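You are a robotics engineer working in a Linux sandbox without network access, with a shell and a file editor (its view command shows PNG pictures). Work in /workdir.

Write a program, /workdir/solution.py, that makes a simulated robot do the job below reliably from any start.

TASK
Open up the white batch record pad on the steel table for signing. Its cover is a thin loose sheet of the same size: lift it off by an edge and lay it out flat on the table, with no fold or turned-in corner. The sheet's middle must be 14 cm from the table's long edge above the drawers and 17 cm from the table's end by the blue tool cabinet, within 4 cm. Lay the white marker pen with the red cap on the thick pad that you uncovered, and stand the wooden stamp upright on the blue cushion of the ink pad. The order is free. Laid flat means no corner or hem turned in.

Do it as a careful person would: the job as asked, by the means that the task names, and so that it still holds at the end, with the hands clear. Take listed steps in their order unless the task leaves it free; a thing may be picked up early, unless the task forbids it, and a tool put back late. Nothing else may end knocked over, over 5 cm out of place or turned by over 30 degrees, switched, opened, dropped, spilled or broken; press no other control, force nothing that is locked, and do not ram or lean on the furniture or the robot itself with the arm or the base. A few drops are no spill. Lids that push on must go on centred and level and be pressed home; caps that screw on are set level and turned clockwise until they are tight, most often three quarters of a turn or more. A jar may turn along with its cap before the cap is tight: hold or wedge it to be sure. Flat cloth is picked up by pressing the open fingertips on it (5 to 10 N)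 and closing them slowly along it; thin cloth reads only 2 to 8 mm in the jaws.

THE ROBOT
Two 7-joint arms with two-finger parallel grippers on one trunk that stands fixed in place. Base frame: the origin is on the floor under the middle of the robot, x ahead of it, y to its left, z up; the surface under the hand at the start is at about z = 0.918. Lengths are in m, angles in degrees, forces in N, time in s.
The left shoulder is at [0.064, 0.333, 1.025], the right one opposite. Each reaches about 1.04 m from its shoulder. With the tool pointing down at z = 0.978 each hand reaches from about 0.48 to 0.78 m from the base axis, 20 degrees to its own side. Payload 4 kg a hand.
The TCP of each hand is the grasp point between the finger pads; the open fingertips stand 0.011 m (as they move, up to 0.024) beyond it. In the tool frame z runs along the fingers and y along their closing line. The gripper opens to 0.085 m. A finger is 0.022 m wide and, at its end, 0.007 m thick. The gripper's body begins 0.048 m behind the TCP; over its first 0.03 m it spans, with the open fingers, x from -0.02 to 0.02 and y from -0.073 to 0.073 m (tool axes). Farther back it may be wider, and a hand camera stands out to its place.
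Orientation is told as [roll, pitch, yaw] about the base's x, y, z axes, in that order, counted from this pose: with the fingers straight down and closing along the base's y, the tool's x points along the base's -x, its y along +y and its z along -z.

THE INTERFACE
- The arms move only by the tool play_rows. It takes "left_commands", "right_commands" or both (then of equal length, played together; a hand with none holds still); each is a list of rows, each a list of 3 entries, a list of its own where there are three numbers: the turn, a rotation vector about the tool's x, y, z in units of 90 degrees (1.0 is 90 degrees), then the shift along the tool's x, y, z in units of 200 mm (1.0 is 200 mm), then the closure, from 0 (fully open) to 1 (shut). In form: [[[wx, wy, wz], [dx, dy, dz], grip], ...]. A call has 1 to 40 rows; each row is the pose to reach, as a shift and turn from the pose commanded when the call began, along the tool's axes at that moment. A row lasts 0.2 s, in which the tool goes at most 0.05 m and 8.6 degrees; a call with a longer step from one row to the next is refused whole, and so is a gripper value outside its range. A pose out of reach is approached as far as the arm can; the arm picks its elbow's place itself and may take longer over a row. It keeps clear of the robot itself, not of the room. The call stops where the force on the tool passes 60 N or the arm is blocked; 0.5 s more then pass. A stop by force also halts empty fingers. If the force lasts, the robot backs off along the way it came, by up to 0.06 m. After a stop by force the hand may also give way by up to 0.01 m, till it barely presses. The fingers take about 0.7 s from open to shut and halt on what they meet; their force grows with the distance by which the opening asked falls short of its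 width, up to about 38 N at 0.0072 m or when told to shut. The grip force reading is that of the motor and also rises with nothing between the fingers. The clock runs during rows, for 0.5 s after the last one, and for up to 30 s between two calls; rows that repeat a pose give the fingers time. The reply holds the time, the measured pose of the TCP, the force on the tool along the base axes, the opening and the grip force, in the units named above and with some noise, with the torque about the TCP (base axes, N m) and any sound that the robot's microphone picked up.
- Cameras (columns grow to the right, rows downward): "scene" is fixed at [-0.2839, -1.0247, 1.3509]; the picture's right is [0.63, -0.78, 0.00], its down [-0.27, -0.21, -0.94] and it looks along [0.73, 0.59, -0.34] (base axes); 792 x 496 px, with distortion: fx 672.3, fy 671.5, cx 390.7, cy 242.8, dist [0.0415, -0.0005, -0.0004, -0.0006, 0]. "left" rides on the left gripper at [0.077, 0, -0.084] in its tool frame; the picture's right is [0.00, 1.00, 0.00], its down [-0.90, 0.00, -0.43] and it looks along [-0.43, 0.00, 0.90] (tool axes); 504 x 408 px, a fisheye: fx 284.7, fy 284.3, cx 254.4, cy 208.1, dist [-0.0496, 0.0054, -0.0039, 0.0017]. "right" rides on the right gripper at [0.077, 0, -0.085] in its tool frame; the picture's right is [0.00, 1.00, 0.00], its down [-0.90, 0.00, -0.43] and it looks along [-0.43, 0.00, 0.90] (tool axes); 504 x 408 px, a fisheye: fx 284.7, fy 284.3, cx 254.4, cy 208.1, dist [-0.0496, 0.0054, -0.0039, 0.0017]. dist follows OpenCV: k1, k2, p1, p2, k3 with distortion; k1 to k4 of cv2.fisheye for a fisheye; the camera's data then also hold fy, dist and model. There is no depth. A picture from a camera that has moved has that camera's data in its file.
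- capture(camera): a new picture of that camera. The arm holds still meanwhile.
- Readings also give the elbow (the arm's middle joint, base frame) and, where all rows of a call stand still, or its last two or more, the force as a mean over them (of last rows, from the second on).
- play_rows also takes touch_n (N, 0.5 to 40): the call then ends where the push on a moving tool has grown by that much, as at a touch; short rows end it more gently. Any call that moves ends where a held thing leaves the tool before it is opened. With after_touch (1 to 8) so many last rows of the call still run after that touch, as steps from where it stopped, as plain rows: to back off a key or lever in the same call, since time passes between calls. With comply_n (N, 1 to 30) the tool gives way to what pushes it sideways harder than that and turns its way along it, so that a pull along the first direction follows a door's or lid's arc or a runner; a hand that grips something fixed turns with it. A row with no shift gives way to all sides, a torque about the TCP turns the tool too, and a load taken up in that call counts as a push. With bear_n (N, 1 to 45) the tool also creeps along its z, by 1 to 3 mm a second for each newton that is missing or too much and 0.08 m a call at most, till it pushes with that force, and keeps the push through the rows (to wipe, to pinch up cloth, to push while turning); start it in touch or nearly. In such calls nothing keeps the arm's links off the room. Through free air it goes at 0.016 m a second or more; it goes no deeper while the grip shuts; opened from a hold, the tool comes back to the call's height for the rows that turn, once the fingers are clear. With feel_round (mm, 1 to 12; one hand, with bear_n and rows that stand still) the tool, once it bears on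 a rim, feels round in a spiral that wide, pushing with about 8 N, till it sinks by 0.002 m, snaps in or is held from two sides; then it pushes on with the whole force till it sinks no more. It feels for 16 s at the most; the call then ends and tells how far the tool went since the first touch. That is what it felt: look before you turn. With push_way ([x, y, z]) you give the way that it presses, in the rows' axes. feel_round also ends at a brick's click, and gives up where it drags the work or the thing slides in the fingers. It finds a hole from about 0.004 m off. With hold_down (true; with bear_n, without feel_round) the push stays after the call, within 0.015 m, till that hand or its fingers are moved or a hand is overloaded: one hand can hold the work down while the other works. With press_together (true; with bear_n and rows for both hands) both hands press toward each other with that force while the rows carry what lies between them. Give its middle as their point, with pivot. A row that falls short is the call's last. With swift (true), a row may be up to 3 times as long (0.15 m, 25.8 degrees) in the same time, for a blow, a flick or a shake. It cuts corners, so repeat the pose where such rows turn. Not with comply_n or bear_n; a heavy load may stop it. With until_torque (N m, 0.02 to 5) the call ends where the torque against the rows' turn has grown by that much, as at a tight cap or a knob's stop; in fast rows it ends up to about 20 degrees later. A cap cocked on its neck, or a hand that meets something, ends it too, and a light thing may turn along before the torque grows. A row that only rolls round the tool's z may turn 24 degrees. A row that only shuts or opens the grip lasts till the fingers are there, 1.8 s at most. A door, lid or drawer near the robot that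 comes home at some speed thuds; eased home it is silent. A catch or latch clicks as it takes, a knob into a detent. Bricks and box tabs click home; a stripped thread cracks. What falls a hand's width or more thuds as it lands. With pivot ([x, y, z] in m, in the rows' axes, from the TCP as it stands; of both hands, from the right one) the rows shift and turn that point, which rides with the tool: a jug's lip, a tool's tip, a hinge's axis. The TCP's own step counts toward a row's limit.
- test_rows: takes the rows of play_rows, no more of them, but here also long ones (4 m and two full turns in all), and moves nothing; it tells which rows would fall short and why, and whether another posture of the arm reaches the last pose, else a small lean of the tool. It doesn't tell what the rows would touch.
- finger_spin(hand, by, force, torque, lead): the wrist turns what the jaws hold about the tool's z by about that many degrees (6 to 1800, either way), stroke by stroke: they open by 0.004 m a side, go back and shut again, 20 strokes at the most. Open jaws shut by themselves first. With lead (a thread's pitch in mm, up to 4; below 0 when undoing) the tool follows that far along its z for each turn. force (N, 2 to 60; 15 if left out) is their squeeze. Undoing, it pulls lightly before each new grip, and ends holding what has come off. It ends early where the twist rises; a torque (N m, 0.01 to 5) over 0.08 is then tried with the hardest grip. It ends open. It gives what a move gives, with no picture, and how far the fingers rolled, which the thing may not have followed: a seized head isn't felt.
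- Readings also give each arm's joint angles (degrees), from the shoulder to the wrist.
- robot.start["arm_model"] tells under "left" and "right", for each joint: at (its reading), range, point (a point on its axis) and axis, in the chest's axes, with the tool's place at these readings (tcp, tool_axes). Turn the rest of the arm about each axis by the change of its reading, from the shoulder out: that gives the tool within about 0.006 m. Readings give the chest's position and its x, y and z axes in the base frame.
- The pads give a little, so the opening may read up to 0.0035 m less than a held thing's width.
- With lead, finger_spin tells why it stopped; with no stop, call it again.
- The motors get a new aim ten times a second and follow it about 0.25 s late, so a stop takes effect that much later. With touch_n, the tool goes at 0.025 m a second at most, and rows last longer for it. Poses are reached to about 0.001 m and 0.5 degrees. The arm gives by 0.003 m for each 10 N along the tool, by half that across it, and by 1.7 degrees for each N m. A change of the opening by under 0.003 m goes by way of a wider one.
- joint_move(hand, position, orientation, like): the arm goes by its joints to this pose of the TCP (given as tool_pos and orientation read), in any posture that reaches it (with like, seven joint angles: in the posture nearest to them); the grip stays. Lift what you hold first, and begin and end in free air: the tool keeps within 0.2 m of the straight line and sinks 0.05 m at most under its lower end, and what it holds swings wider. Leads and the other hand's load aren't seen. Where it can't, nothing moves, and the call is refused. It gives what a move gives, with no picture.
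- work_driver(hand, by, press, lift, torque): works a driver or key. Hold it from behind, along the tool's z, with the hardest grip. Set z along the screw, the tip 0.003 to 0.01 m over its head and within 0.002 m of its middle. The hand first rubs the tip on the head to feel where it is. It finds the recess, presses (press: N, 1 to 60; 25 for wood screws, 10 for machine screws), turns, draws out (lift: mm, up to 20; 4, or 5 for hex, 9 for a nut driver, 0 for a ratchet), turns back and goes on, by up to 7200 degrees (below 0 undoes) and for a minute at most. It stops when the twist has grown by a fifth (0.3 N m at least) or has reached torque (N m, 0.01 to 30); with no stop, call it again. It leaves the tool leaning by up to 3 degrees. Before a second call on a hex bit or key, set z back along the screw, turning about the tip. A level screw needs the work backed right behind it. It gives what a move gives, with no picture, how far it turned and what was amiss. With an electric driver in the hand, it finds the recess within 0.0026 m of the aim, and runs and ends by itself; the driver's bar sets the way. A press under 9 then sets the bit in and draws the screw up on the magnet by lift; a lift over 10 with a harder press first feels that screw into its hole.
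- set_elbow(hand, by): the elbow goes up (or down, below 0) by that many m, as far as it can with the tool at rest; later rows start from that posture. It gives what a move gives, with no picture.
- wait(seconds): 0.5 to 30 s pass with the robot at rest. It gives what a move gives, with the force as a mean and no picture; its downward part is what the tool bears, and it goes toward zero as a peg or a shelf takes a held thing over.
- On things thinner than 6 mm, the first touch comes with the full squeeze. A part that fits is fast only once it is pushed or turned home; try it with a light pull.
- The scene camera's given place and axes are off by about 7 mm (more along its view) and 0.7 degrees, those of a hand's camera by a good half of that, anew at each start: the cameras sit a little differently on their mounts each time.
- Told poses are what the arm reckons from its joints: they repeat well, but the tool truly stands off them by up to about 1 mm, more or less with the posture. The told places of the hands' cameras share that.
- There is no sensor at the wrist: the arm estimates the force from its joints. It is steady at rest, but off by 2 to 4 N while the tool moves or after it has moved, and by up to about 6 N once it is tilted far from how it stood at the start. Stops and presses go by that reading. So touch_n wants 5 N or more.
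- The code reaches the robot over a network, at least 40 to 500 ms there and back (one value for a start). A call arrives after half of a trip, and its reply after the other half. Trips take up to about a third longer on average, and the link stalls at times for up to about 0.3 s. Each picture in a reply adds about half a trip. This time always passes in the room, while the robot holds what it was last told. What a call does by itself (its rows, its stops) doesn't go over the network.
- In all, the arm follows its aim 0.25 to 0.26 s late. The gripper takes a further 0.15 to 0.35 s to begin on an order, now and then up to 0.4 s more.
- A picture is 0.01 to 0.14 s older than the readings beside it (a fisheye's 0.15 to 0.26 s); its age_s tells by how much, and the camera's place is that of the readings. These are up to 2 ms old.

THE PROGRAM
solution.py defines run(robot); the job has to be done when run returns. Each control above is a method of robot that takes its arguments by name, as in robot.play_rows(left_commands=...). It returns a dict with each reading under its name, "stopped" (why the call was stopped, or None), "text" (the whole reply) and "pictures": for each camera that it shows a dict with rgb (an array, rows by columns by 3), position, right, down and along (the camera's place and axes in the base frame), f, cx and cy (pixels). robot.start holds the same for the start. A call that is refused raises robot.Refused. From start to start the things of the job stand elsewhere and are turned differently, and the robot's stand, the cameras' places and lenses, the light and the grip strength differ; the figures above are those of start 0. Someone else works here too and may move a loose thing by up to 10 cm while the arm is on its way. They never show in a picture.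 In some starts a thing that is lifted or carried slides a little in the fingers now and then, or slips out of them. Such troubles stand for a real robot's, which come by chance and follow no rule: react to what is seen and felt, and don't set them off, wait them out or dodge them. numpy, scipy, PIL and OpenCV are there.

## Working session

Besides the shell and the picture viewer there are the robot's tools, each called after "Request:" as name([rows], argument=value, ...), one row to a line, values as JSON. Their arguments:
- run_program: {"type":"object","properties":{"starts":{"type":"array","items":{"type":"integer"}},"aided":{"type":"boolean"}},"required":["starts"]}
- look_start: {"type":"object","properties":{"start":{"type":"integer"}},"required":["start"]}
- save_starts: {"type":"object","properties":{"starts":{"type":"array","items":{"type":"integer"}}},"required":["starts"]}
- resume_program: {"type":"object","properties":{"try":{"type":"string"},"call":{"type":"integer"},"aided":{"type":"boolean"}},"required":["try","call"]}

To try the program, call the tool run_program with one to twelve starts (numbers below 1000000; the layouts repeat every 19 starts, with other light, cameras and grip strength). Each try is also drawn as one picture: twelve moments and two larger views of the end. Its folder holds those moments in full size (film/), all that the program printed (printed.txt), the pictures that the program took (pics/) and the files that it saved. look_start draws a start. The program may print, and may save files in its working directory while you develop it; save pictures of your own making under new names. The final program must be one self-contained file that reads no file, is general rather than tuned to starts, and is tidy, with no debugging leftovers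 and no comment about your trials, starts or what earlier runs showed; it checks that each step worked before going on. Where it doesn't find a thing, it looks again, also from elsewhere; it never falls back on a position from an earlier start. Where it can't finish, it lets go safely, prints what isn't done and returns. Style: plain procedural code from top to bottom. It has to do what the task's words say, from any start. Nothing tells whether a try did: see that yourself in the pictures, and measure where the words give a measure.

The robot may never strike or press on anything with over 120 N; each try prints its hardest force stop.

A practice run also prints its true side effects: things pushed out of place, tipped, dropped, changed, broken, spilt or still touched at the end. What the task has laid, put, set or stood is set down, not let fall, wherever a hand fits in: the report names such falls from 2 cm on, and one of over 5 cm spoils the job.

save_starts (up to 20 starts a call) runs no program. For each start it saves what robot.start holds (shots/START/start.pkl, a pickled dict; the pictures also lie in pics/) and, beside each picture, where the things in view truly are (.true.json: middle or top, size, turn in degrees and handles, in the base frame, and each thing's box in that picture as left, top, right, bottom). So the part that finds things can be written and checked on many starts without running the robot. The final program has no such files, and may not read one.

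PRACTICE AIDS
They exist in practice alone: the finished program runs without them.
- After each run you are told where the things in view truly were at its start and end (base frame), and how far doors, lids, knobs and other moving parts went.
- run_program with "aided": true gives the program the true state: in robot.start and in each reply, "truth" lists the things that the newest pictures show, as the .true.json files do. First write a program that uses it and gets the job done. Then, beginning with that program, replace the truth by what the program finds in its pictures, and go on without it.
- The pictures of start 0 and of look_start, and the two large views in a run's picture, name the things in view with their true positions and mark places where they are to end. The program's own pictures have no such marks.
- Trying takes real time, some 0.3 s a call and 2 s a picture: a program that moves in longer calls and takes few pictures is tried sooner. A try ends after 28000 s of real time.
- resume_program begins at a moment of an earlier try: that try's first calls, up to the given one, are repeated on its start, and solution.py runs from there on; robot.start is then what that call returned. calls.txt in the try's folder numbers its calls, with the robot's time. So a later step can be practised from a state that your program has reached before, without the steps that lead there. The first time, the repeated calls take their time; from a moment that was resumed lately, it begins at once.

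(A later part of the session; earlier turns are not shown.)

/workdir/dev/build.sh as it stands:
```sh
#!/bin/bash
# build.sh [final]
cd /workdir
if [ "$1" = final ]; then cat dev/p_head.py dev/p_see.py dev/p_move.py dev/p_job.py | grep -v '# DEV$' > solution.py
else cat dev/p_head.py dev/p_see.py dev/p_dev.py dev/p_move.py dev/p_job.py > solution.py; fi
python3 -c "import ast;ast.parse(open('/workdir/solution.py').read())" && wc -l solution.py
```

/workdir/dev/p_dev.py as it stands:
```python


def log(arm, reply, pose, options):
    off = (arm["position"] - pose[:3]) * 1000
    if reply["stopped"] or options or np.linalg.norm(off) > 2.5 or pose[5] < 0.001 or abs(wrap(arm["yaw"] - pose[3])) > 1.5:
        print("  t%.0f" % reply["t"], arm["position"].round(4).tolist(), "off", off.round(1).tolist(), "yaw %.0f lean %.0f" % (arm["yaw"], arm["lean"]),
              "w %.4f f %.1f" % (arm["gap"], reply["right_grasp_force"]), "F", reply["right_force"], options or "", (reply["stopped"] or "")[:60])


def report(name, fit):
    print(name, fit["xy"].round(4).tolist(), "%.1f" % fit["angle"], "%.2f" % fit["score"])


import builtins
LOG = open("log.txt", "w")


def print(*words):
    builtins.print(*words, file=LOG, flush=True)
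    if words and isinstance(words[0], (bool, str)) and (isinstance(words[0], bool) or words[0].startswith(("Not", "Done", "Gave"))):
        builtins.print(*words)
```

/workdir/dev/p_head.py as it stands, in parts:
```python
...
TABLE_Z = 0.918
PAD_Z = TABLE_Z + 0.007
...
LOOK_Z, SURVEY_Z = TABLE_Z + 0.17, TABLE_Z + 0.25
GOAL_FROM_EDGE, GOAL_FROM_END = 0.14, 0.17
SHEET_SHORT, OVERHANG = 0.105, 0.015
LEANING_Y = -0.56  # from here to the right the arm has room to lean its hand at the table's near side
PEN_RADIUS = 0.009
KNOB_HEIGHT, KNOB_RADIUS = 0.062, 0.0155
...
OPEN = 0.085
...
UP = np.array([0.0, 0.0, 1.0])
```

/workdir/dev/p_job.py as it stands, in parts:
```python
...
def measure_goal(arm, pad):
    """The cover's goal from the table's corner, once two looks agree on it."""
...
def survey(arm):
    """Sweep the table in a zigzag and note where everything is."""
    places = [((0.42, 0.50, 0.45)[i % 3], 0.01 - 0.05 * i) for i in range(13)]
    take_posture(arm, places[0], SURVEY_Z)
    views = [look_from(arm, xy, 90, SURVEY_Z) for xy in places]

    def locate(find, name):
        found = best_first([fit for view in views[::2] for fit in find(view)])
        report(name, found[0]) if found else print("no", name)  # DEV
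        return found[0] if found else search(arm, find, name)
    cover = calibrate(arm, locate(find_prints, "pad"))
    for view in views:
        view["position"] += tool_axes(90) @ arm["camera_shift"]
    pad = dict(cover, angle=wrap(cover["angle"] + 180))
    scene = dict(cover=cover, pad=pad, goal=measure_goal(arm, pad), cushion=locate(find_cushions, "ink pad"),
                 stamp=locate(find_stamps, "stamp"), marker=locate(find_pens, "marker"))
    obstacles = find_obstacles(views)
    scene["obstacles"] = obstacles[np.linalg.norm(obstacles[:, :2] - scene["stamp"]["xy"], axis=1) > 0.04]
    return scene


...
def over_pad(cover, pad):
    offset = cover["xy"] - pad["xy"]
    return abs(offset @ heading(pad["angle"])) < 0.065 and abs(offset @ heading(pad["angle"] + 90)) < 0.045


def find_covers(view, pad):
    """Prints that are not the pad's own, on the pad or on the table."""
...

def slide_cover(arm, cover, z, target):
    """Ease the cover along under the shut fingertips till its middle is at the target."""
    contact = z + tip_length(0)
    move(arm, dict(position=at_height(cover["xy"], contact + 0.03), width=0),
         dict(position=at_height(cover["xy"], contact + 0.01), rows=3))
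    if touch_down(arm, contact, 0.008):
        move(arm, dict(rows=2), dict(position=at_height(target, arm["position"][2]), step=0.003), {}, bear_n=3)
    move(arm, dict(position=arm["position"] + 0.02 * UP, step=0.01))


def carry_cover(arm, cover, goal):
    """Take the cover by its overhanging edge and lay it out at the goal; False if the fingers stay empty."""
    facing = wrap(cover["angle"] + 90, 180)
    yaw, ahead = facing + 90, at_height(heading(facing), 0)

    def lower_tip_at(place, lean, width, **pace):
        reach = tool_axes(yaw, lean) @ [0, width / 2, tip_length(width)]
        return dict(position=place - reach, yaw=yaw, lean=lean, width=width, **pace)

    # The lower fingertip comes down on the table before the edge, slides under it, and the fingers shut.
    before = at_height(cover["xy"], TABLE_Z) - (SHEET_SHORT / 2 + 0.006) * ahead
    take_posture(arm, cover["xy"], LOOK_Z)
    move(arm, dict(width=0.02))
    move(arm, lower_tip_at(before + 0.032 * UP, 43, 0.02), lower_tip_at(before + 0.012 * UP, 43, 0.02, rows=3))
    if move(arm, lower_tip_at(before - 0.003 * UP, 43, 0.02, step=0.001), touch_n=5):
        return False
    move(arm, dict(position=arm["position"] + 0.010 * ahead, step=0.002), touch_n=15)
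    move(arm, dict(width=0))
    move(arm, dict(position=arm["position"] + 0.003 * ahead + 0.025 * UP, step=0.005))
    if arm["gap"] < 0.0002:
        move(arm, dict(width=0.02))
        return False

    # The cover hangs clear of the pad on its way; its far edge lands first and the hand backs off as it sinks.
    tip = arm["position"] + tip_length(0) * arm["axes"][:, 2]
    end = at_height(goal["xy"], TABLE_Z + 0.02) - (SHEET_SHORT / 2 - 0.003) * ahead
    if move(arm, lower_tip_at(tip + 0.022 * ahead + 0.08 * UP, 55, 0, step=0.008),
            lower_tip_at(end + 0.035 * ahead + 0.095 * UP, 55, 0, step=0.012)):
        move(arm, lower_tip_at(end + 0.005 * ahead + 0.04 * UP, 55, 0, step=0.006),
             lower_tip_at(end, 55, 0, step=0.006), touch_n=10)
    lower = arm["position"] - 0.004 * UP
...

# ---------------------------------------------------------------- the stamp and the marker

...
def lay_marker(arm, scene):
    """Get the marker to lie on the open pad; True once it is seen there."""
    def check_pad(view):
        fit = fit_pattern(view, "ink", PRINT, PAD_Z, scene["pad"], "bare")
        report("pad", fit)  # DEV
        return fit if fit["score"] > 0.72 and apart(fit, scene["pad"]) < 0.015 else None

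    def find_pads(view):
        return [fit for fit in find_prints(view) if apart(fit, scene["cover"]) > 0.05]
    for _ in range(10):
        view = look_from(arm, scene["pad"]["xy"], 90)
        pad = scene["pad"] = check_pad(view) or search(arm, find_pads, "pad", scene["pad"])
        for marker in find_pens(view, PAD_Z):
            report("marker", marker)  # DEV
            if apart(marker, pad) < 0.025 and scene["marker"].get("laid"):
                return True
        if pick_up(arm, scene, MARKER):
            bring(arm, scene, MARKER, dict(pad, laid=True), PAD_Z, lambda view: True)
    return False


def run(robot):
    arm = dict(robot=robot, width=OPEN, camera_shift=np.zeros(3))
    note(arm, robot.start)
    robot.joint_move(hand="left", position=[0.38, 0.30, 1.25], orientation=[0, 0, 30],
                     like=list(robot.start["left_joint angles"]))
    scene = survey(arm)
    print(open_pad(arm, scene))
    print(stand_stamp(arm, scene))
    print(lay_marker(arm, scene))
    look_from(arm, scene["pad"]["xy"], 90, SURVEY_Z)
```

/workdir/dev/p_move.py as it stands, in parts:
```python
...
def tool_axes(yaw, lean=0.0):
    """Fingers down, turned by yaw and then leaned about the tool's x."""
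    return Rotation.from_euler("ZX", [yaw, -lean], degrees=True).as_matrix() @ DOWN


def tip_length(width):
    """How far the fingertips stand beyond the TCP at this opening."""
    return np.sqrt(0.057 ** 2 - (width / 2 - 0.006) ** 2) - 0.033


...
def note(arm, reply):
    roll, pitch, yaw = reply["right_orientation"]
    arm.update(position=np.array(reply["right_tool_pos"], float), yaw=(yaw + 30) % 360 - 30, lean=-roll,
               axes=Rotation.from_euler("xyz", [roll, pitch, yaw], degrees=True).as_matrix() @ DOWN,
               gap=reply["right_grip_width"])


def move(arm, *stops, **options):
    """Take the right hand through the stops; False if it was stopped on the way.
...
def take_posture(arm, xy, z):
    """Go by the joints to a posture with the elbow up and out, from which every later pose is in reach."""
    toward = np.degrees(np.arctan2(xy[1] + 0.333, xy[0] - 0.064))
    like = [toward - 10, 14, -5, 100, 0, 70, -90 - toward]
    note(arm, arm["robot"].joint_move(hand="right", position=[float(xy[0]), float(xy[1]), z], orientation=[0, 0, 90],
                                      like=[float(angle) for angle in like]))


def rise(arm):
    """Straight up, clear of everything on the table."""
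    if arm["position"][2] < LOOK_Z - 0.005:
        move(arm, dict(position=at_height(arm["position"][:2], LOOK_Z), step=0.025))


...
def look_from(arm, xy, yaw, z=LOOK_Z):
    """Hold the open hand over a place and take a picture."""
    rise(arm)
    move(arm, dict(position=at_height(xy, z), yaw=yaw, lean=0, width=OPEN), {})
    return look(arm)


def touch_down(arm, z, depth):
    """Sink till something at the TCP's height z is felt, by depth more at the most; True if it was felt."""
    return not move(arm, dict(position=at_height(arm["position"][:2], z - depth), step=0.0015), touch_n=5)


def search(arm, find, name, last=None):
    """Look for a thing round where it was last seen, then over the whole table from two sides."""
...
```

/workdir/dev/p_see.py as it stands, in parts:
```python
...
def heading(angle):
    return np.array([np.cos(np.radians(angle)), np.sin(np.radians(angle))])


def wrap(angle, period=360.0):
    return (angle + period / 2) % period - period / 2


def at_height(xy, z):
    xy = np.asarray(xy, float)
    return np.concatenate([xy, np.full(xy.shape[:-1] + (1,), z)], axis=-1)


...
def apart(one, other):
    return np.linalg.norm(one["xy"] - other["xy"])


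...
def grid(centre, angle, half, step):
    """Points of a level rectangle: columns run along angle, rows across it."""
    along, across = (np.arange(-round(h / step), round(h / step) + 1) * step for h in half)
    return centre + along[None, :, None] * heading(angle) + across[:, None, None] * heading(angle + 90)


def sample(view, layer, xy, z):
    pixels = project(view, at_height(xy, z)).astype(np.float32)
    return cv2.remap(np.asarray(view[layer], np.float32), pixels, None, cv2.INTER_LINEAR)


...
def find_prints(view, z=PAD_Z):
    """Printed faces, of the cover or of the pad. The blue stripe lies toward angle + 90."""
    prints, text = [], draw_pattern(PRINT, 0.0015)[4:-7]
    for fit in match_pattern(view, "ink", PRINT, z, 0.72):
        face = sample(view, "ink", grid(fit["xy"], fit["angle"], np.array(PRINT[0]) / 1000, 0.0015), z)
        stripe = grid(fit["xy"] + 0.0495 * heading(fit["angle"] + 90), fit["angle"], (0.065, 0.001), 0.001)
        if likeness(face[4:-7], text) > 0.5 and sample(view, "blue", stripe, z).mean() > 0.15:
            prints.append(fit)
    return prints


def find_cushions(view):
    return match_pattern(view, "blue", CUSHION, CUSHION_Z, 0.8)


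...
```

Request:
resume_program(try="018_start4", call=42, aided=true)

```text
start 4: the program ran to its end; ended at 321 s after 164 calls; force stops 0; side effects: none; picture: runs/023_start4/film.png
truly, at the start (base frame, m): batch record sheet middle [0.42, -0.58, 0.925], its own corners [[0.368, -0.506, 0.925], [0.368, -0.654, 0.925], [0.473, -0.654, 0.925], [0.473, -0.506, 0.925]], 100% lying open; steel table top [0.52, -0.07, 0.918], turned 0.0 degrees; marker pen middle [0.319, -0.434, 0.927], turned -79.0 degrees; batch record pad middle [0.42, -0.58, 0.921], turned 90.0 degrees; rubber stamp middle [0.701, -0.293, 0.957], turned -163.0 degrees; ink pad top [0.45, -0.251, 0.932], turned -11.0 degrees; gold cap middle [0.61, -0.09, 1.007], turned -103.0 degrees; ink pad middle [0.457, -0.215, 0.926], turned -11.0 degrees; gold cap middle [0.621, 0.03, 1.007], turned -75.0 degrees; sample bottle middle [0.61, -0.09, 0.964], turned -103.0 degrees; reject bottle middle [0.621, 0.03, 0.964], turned -75.0 degrees; start button middle [0.607, -0.465, 0.982], slid to -0.0 (shut 0.0, open 0.004); stop button middle [0.607, -0.53, 0.982], slid to -0.0 (shut 0.0, open 0.004); gold cap middle [0.63, 0.159, 1.007], turned -99.0 degrees; gold cap middle [0.709, -0.021, 1.007], turned -75.0 degrees; jog button middle [0.607, -0.595, 0.982], slid to -0.0 (shut 0.0, open 0.004)
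truly, at the end (base frame, m): batch record sheet middle [0.414, -0.601, 0.926], its own corners [[0.365, -0.525, 0.929], [0.358, -0.673, 0.93], [0.463, -0.678, 0.925], [0.469, -0.53, 0.925]], 100% lying open; steel table top [0.52, -0.07, 0.918], turned 0.0 degrees; marker pen middle [0.319, -0.434, 0.927], turned -79.0 degrees; batch record pad middle [0.419, -0.581, 0.921], turned 90.0 degrees; rubber stamp middle [0.701, -0.293, 0.957], turned -163.0 degrees; ink pad top [0.45, -0.251, 0.932], turned -11.0 degrees; jog button middle [0.607, -0.595, 0.982], slid to -0.0 (shut 0.0, open 0.004); stop button middle [0.607, -0.53, 0.982], slid to -0.0 (shut 0.0, open 0.004); counter reset button middle [0.607, -0.66, 0.982], slid to -0.0 (shut 0.0, open 0.004); start button middle [0.607, -0.465, 0.982], slid to -0.0 (shut 0.0, open 0.004); carton belt switch middle [0.609, -0.72, 0.986], turned to 0.0 degrees (shut 0.0, open 90.0); direction switch middle [0.695, -0.565, 0.986], turned to 0.0 degrees (shut 0.0, open 90.0); speed dial middle [0.695, -0.475, 0.986], turned to 45.0 degrees (shut 0.0, open 90.0); gold cap middle [0.612, 0.271, 1.007], turned -114.0 degrees; emergency stop middle [0.619, -0.84, 1.005], slid to 0.0 (shut 0.0, open 0.008); right table drawer middle [0.432, -0.5, 0.761], slid to 0.0 (shut 0.0, open 0.3)
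truly, parts that move: start button slides from 0 (shut) to 4 (open) mm: -0 at the start, -0 to -0 on the way, -0 at the end; stop button slides from 0 (shut) to 4 (open) mm: -0 at the start, -0 to -0 on the way, -0 at the end; jog button slides from 0 (shut) to 4 (open) mm: -0 at the start, -0 to -0 on the way, -0 at the end; speed dial turns from 0 (shut) to 90 (open) degrees: 45 at the start, 45 to 45 on the way, 45 at the end; direction switch turns from 0 (shut) to 90 (open) degrees: 0 at the start, 0 to 0 on the way, 0 at the end; counter reset button slides from 0 (shut) to 4 (open) mm: -0 at the start, -0 to -0 on the way, -0 at the end; carton belt switch turns from 0 (shut) to 90 (open) degrees: 0 at the start, 0 to 0 on the way, 0 at the end; emergency stop slides from 0 (shut) to 8 (open) mm: 0 at the start, 0 to 0 on the way, 0 at the end
(43, 15, 0.02, 10, 6, 10, 58) over 15.5 True depth 2.5 w20.0 | -0.8 w20.0 | 2.3 w1.3 | 2.6 w1.3 | end [0.416, -0.601, 0.925] [0.925, 0.925, 0.925, 0.925] 0.926 1.0
(43, 15, 0.02, 10, 4, 5, 55) over 12.5 True depth 3.6 w20.0 | 0.6 w20.0 | 3.4 w1.3 | 2.3 w1.3 | end [0.415, -0.601, 0.925] [0.925, 0.924, 0.925, 0.925] 0.926 1.0
(43, 15, 0.02, 10, 6, 10, 50) over 16.5 True depth 2.3 w20.0 | -1.4 w20.0 | 2.4 w1.3 | 3.0 w1.3 | end [0.417, -0.602, 0.926] [0.925, 0.924, 0.925, 0.925] 0.927 1.0
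(43, 15, 0.02, 10, 8, 12, 43) over 15.5 True depth 2.5 w20.0 | -0.8 w20.0 | 3.3 w1.3 | 3.5 w1.3 | end [0.415, -0.602, 0.926] [0.925, 0.924, 0.925, 0.925] 0.927 1.0
(43, 15, 0.02, 10, 3, 4, 48) over 15.5 True depth 2.5 w20.0 | 0.1 w20.0 | 4.6 w1.3 | 4.7 w1.3 | end [0.417, -0.603, 0.926] [0.925, 0.924, 0.925, 0.925] 0.927 1.0
(43, 15, 0.02, 10, 0, 0, 43) over 16.2 True depth 2.6 w20.0 | 2.6 w20.0 | 7.5 w1.3 | 4.8 w1.3 | end [0.414, -0.601, 0.926] [0.929, 0.93, 0.925, 0.925] 0.93 1.0
```

```bash
cd /workdir
dev/build.sh; (echo "VARIANTS=[(43,15,.02,10,3,4,48),(43,18,.02,10,3,4,48),(43,21,.02,10,3,4,48),(43,11,.02,10,3,4,48),(43,15,.02,13,3,4,48),(43,15,.028,10,3,4,48),(43,15,.02,10,6,4,48),(43,15,.02,10,3,2,50),(43,15,.02,10,2,2,46)]"; cat dev/e14.py) >> solution.py; sed -n 38,46p runs/018_start7/calls.txt;  sed -n 38,46p runs/018_start3/calls.txt
```

```text
772 solution.py
38 50.5 s capture
39 52.2 s play_rows
40 52.3 s capture
41 66.6 s play_rows
42 66.7 s capture
43 69.1 s play_rows
44 71.3 s play_rows
45 73.5 s play_rows
46 74.8 s play_rows
38 65.2 s capture
39 67.0 s play_rows
40 67.2 s capture
41 79.9 s play_rows
42 80.1 s capture
43 82.8 s play_rows
44 85.6 s play_rows
45 87.9 s play_rows
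46 89.2 s play_rows
```

Request:
resume_program(try="018_start3", call=42, aided=true)

```text
start 3: the program ran to its end; ended at 476 s after 245 calls; force stops 0; side effects: none; picture: runs/024_start3/film.png
truly, at the start (base frame, m): batch record sheet middle [0.42, -0.58, 0.925], its own corners [[0.368, -0.506, 0.925], [0.368, -0.654, 0.925], [0.473, -0.654, 0.925], [0.473, -0.506, 0.925]], 100% lying open; steel table top [0.52, -0.07, 0.918], turned 0.0 degrees; marker pen middle [0.491, -0.463, 0.927], turned -174.0 degrees; batch record pad middle [0.42, -0.58, 0.921], turned 90.0 degrees; rubber stamp middle [0.47, -0.381, 0.957], turned 43.0 degrees; ink pad top [0.339, -0.225, 0.932], turned -67.0 degrees; gold cap middle [0.61, -0.09, 1.007], turned -103.0 degrees; gold cap middle [0.621, 0.03, 1.007], turned -75.0 degrees; sample bottle middle [0.61, -0.09, 0.964], turned -103.0 degrees; reject bottle middle [0.621, 0.03, 0.964], turned -75.0 degrees; gold cap middle [0.63, 0.159, 1.007], turned -99.0 degrees; gold cap middle [0.709, -0.021, 1.007], turned -75.0 degrees; ink pad middle [0.372, -0.211, 0.926], turned -67.0 degrees; white bottle middle [0.63, 0.159, 0.964], turned -99.0 degrees; sample bottle middle [0.709, -0.021, 0.964], turned -75.0 degrees; gold cap middle [0.721, 0.109, 1.007], turned -108.0 degrees
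truly, at the end (base frame, m): batch record sheet middle [0.412, -0.609, 0.926], its own corners [[0.372, -0.528, 0.925], [0.349, -0.673, 0.93], [0.453, -0.69, 0.925], [0.476, -0.543, 0.925]], 100% lying open; steel table top [0.52, -0.07, 0.918], turned 0.0 degrees; marker pen middle [0.491, -0.463, 0.927], turned -174.0 degrees; batch record pad middle [0.42, -0.581, 0.921], turned 90.0 degrees; rubber stamp middle [0.47, -0.381, 0.957], turned 43.0 degrees; ink pad top [0.339, -0.225, 0.932], turned -67.0 degrees; jog button middle [0.607, -0.595, 0.982], slid to -0.0 (shut 0.0, open 0.004); stop button middle [0.607, -0.53, 0.982], slid to -0.0 (shut 0.0, open 0.004); counter reset button middle [0.607, -0.66, 0.982], slid to -0.0 (shut 0.0, open 0.004); start button middle [0.607, -0.465, 0.982], slid to -0.0 (shut 0.0, open 0.004); carton belt switch middle [0.609, -0.72, 0.986], turned to 0.0 degrees (shut 0.0, open 90.0); direction switch middle [0.695, -0.565, 0.986], turned to 0.0 degrees (shut 0.0, open 90.0); speed dial middle [0.695, -0.475, 0.986], turned to 45.0 degrees (shut 0.0, open 90.0); gold cap middle [0.612, 0.271, 1.007], turned -114.0 degrees; emergency stop middle [0.619, -0.84, 1.005], slid to 0.0 (shut 0.0, open 0.008); gold cap middle [0.596, 0.421, 1.011], turned -89.0 degrees
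truly, parts that move: start button slides from 0 (shut) to 4 (open) mm: -0 at the start, -0 to -0 on the way, -0 at the end; stop button slides from 0 (shut) to 4 (open) mm: -0 at the start, -0 to -0 on the way, -0 at the end; speed dial turns from 0 (shut) to 90 (open) degrees: 45 at the start, 45 to 45 on the way, 45 at the end; jog button slides from 0 (shut) to 4 (open) mm: -0 at the start, -0 to -0 on the way, -0 at the end; direction switch turns from 0 (shut) to 90 (open) degrees: 0 at the start, 0 to 0 on the way, 0 at the end; counter reset button slides from 0 (shut) to 4 (open) mm: -0 at the start, -0 to -0 on the way, -0 at the end; carton belt switch turns from 0 (shut) to 90 (open) degrees: 0 at the start, 0 to 0 on the way, 0 at the end; emergency stop slides from 0 (shut) to 8 (open) mm: 0 at the start, 0 to 0 on the way, 0 at the end
(43, 15, 0.02, 10, 3, 4, 48) over 15.5 True depth 2.8 w20.0 | 0.4 w20.0 | 1.6 w1.2 | 1.7 w1.2 | end [0.417, -0.602, 0.925] [0.925, 0.925, 0.925, 0.925] 0.926 1.0
(43, 18, 0.02, 10, 3, 4, 48) over 18.5 True depth 2.3 w20.0 | -0.3 w20.0 | 2.2 w1.2 | 2.0 w1.2 | end [0.418, -0.602, 0.926] [0.925, 0.924, 0.925, 0.925] 0.927 1.0
(43, 21, 0.02, 10, 3, 4, 48) over 21.5 True depth 1.7 w20.0 | -0.5 w20.0 | 3.2 w1.2 | 2.7 w1.2 | end [0.418, -0.604, 0.926] [0.925, 0.924, 0.925, 0.925] 0.927 1.0
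(43, 11, 0.02, 10, 3, 4, 48) over 11.5 True depth 3.2 w20.0 | 4.1 w20.0 | 5.2 w1.2 | 4.9 w1.2 | end [0.413, -0.603, 0.926] [0.925, 0.924, 0.925, 0.925] 0.927 1.0
(43, 15, 0.02, 13, 3, 4, 48) over 14.2 True depth 3.2 w20.0 | 0.6 w20.0 | 4.2 w1.2 | 4.1 w1.2 | end [0.416, -0.604, 0.926] [0.925, 0.924, 0.925, 0.925] 0.927 1.0
(43, 15, 0.028, 10, 3, 4, 48) over 15.0 True depth 2.8 w28.1 | 1.0 w28.1 | 3.8 w1.2 | 4.1 w1.2 | end [0.415, -0.604, 0.926] [0.925, 0.928, 0.925, 0.925] 0.928 1.0
(43, 15, 0.02, 10, 6, 4, 48) over 15.0 True depth 2.7 w20.0 | 1.8 w20.0 | 6.0 w1.2 | 5.6 w1.2 | end [0.414, -0.605, 0.926] [0.925, 0.929, 0.925, 0.925] 0.929 1.0
(43, 15, 0.02, 10, 3, 2, 50) over 15.7 True depth 6.1 w19.6 | 5.3 w19.6 | 6.1 w1.2 | 6.5 w1.2 | end [0.412, -0.607, 0.926] [0.925, 0.929, 0.925, 0.925] 0.929 1.0
(43, 15, 0.02, 10, 2, 2, 46) over 14.2 True depth 6.1 w20.0 | 5.4 w20.0 | 7.7 w1.2 | 7.2 w1.2 | end [0.412, -0.609, 0.926] [0.925, 0.93, 0.925, 0.925] 0.93 1.0
```

```bash
cd /workdir
python3 - <<'EOF'
import re
p='dev/p_head.py'; s=open(p).read()
s=s.replace('''SHEET_SHORT, OVERHANG = 0.105, 0.015
LEANING_Y = -0.56  # from here to the right the arm has room to lean its hand at the table's near side
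''','''SHEET_LONG, SHEET_SHORT, STRIPE_OFFSET = 0.148, 0.105, 0.0495
OVERHANG, ASIDE = 0.014, 0.03  # how far the cover is eased toward the robot and to its right
''')
open(p,'w').write(s)

p='dev/p_see.py'; s=open(p).read()
s=s.replace('''fit["xy"] + 0.0495 * heading''','''fit["xy"] + STRIPE_OFFSET * heading''')
s=s.replace('''def find_cushions(view):''','''def measure_overhang(view, cover):
    """How far the cover juts over the pad's near side, by the pad's stripe at its left; None if that is hidden."""
    facing = wrap(cover["angle"] + 90, 180)
    in_line = cover["xy"] - STRIPE_OFFSET * heading(cover["angle"] + 90)
    beside = grid(in_line + (SHEET_LONG / 2 + 0.011) * heading(facing + 90), facing, (0.04, 0.004), 0.001)
    blue = np.maximum(sample(view, "blue", beside, PAD_Z).mean(axis=0) - 0.1, 0)
    if blue.sum() < 0.5:
        return None
    return np.average((beside.mean(axis=0) - in_line) @ heading(facing), weights=blue)


def find_cushions(view):''')
open(p,'w').write(s)

p='dev/p_job.py'; s=open(p).read()
a=s.index('def slide_cover'); b=s.index('# ---------------------------------------------------------------- the stamp and')
s=s[:a]+'''def slide_cover(arm, cover, z, target):
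    """Ease the cover along under the shut fingertips till its middle is at the target."""
    contact = z + tip_length(0)
    move(arm, dict(position=at_height(cover["xy"], contact + 0.03), width=0),
         dict(position=at_height(cover["xy"], contact + 0.01), rows=3))
    # A first touch settles the sheet, so that the fingertips then bear on it alone.
    touch_down(arm, contact, 0.008)
    move(arm, dict(position=arm["position"] + 0.006 * UP, step=0.001))
    if touch_down(arm, contact, 0.008):
        move(arm, dict(rows=2), dict(position=at_height(target, arm["position"][2]), step=0.003), {}, bear_n=3)
    move(arm, dict(position=arm["position"] + 0.02 * UP, step=0.005))
    return dict(cover, xy=target)


def carry_cover(arm, cover, goal):
    """Take the cover by its overhanging edge and lay it out at the goal; False if the edge was missed."""
    facing = wrap(cover["angle"] + 90, 180)
    yaw, ahead = facing + 90, at_height(heading(facing), 0)

    def lower_tip():
        return arm["position"] + arm["axes"] @ [0, arm["width"] / 2, tip_length(arm["width"])]

    def lower_tip_at(place, lean, width, **pace):
        reach = tool_axes(yaw, lean) @ [0, width / 2, tip_length(width)]
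        return dict(position=place - reach, yaw=yaw, lean=lean, width=width, **pace)

    # The lower fingertip comes down on the table before the edge, slides under it and raises it a little.
    before = at_height(cover["xy"], TABLE_Z) - (SHEET_SHORT / 2 + 0.006) * ahead
    take_posture(arm, cover["xy"], LOOK_Z)
    move(arm, dict(width=0.02))
    move(arm, lower_tip_at(before + 0.032 * UP, 43, 0.02), lower_tip_at(before + 0.012 * UP, 43, 0.02, rows=3))
    if move(arm, lower_tip_at(before - 0.003 * UP, 43, 0.02, step=0.001), touch_n=5):
        return False
    move(arm, dict(position=arm["position"] + 0.011 * ahead, step=0.002), touch_n=15)
    move(arm, lower_tip_at(lower_tip() + 0.004 * ahead + 0.004 * UP, 48, 0.02, rows=5), touch_n=15)
    move(arm, dict(width=0))
    if arm["gap"] < 0.004:
        move(arm, dict(position=arm["position"] + 0.003 * ahead + 0.025 * UP, step=0.005))
    if not 0.0002 < arm["gap"] < 0.004:
        move(arm, dict(width=0.02), dict(position=arm["position"] - 0.02 * ahead + 0.005 * UP, rows=4))
        return False

    # The cover hangs clear of the pad on its way; its far edge lands first and the hand backs off as it sinks.
    end = at_height(goal["xy"], TABLE_Z + 0.02) - (SHEET_SHORT / 2 - 0.003) * ahead
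    if move(arm, lower_tip_at(lower_tip() + 0.022 * ahead + 0.072 * UP, 55, 0, step=0.008),
            lower_tip_at(end + 0.035 * ahead + 0.095 * UP, 55, 0, step=0.012)):
        move(arm, lower_tip_at(end + 0.005 * ahead + 0.04 * UP, 55, 0, step=0.006),
             lower_tip_at(end, 55, 0, step=0.006), touch_n=10)
    lower = arm["position"] - 0.004 * UP
    move(arm, dict(width=0.008), dict(position=lower, rows=2), dict(position=lower - 0.022 * ahead, rows=4),
         dict(position=lower - 0.022 * ahead + 0.05 * UP, rows=3))
    return True


def open_pad(arm, scene):
    """Get the cover off the pad and flat on its goal; True once it is seen there."""
    def find(view):
        return find_covers(view, scene["pad"])
    for _ in range(16):
        view = look_from(arm, scene["cover"]["xy"], 90)
        found, expected = find(view), scene["cover"]
        cover = scene["cover"] = found[0] if found else search(arm, find, "cover", expected)
        report("cover", cover)  # DEV
        if not found or apart(cover, expected) > 0.02:
            continue
        if scene["lifted"] and not over_pad(cover, scene["pad"]):
            if apart(cover, scene["goal"]) < 0.012:
                return True
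            scene["cover"] = slide_cover(arm, cover, TABLE_Z, scene["goal"]["xy"])
            continue
        facing, overhang = wrap(cover["angle"] + 90, 180), measure_overhang(view, cover)
        print("overhang", overhang)  # DEV
        if overhang is None:
            scene["pad"] = dict(cover, angle=wrap(cover["angle"] + 180))
            target = cover["xy"] - OVERHANG * heading(facing) - ASIDE * heading(facing + 90)
            scene["cover"] = slide_cover(arm, cover, PAD_Z, target)
        elif abs(overhang - OVERHANG) > 0.004:
            scene["cover"] = slide_cover(arm, cover, PAD_Z, cover["xy"] + (overhang - OVERHANG) * heading(facing))
        elif carry_cover(arm, cover, scene["goal"]):
            scene.update(cover=scene["goal"], lifted=True)
    return False


'''+s[b:]
s=s.replace('''    pad = dict(cover, angle=wrap(cover["angle"] + 180))
    scene = dict(cover=cover, pad=pad, goal=measure_goal(arm, pad), cushion=locate(find_cushions, "ink pad"),
                 stamp=locate(find_stamps, "stamp"), marker=locate(find_pens, "marker"))
''','''    pad = dict(cover, angle=wrap(cover["angle"] + 180))
    scene = dict(cover=cover, lifted=False, pad=pad, goal=measure_goal(arm, pad),
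                 cushion=locate(find_cushions, "ink pad"), stamp=locate(find_stamps, "stamp"),
                 marker=locate(find_pens, "marker"))
''')
a=s.index('def run(robot)')
s=s[:a]+'''# ---------------------------------------------------------------- the job

def clear_hand(arm):
    """Set down whatever is still in the fingers and take the hand up."""
    if arm["width"] == 0 and arm["gap"] > 0.0002:
        touch_down(arm, TABLE_Z, 0)
        move(arm, dict(width=min(arm["gap"] + 0.016, OPEN)))
    rise(arm)


def attempt(arm, step, *arguments):
    """The step's result, or None, with the hand clear, if it had to be given up."""
    try:
        return step(arm, *arguments)
    except (RuntimeError, arm["robot"].Refused) as trouble:
        print(f"Gave up a step: {trouble}")
        clear_hand(arm)
        return None


def run(robot):
    arm = dict(robot=robot, width=OPEN, camera_shift=np.zeros(3))
    note(arm, robot.start)
    scene = attempt(arm, survey)
    opened = stamped = laid = False
    # The second round finds each thing in its place, or puts it right.
    for _ in range(2 if scene else 0):
        opened = attempt(arm, open_pad, scene)
        stamped = attempt(arm, stand_stamp, scene)
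        laid = opened and attempt(arm, lay_marker, scene)
    clear_hand(arm)
    for done, words in ((opened, "the cover lies flat in its place"), (stamped, "the stamp stands on the cushion"),
                        (laid, "the marker lies on the open pad")):
        print(f"{'Done' if done else 'Not done'}: {words}")
'''
s=s.replace('''    places = [((0.42, 0.50, 0.45)[i % 3], 0.01 - 0.05 * i) for i in range(13)]
''','''    robot = arm["robot"]
    robot.joint_move(hand="left", position=[0.38, 0.30, 1.25], orientation=[0, 0, 30],
                     like=list(robot.start["left_joint angles"]))
    places = [((0.42, 0.50, 0.45)[i % 3], 0.01 - 0.05 * i) for i in range(13)]
''')
s=s.replace('"""Sweep the table in a zigzag and note where everything is."""','"""Park the left hand, sweep the table in a zigzag with the right one and note where everything is."""')
s=s.replace('''PAD_Z, lambda view: True)''','''PAD_Z, lambda view: check_pad(view) or True)''')
open(p,'w').write(s)
EOF
dev/build.sh
```

```text
820 solution.py
```

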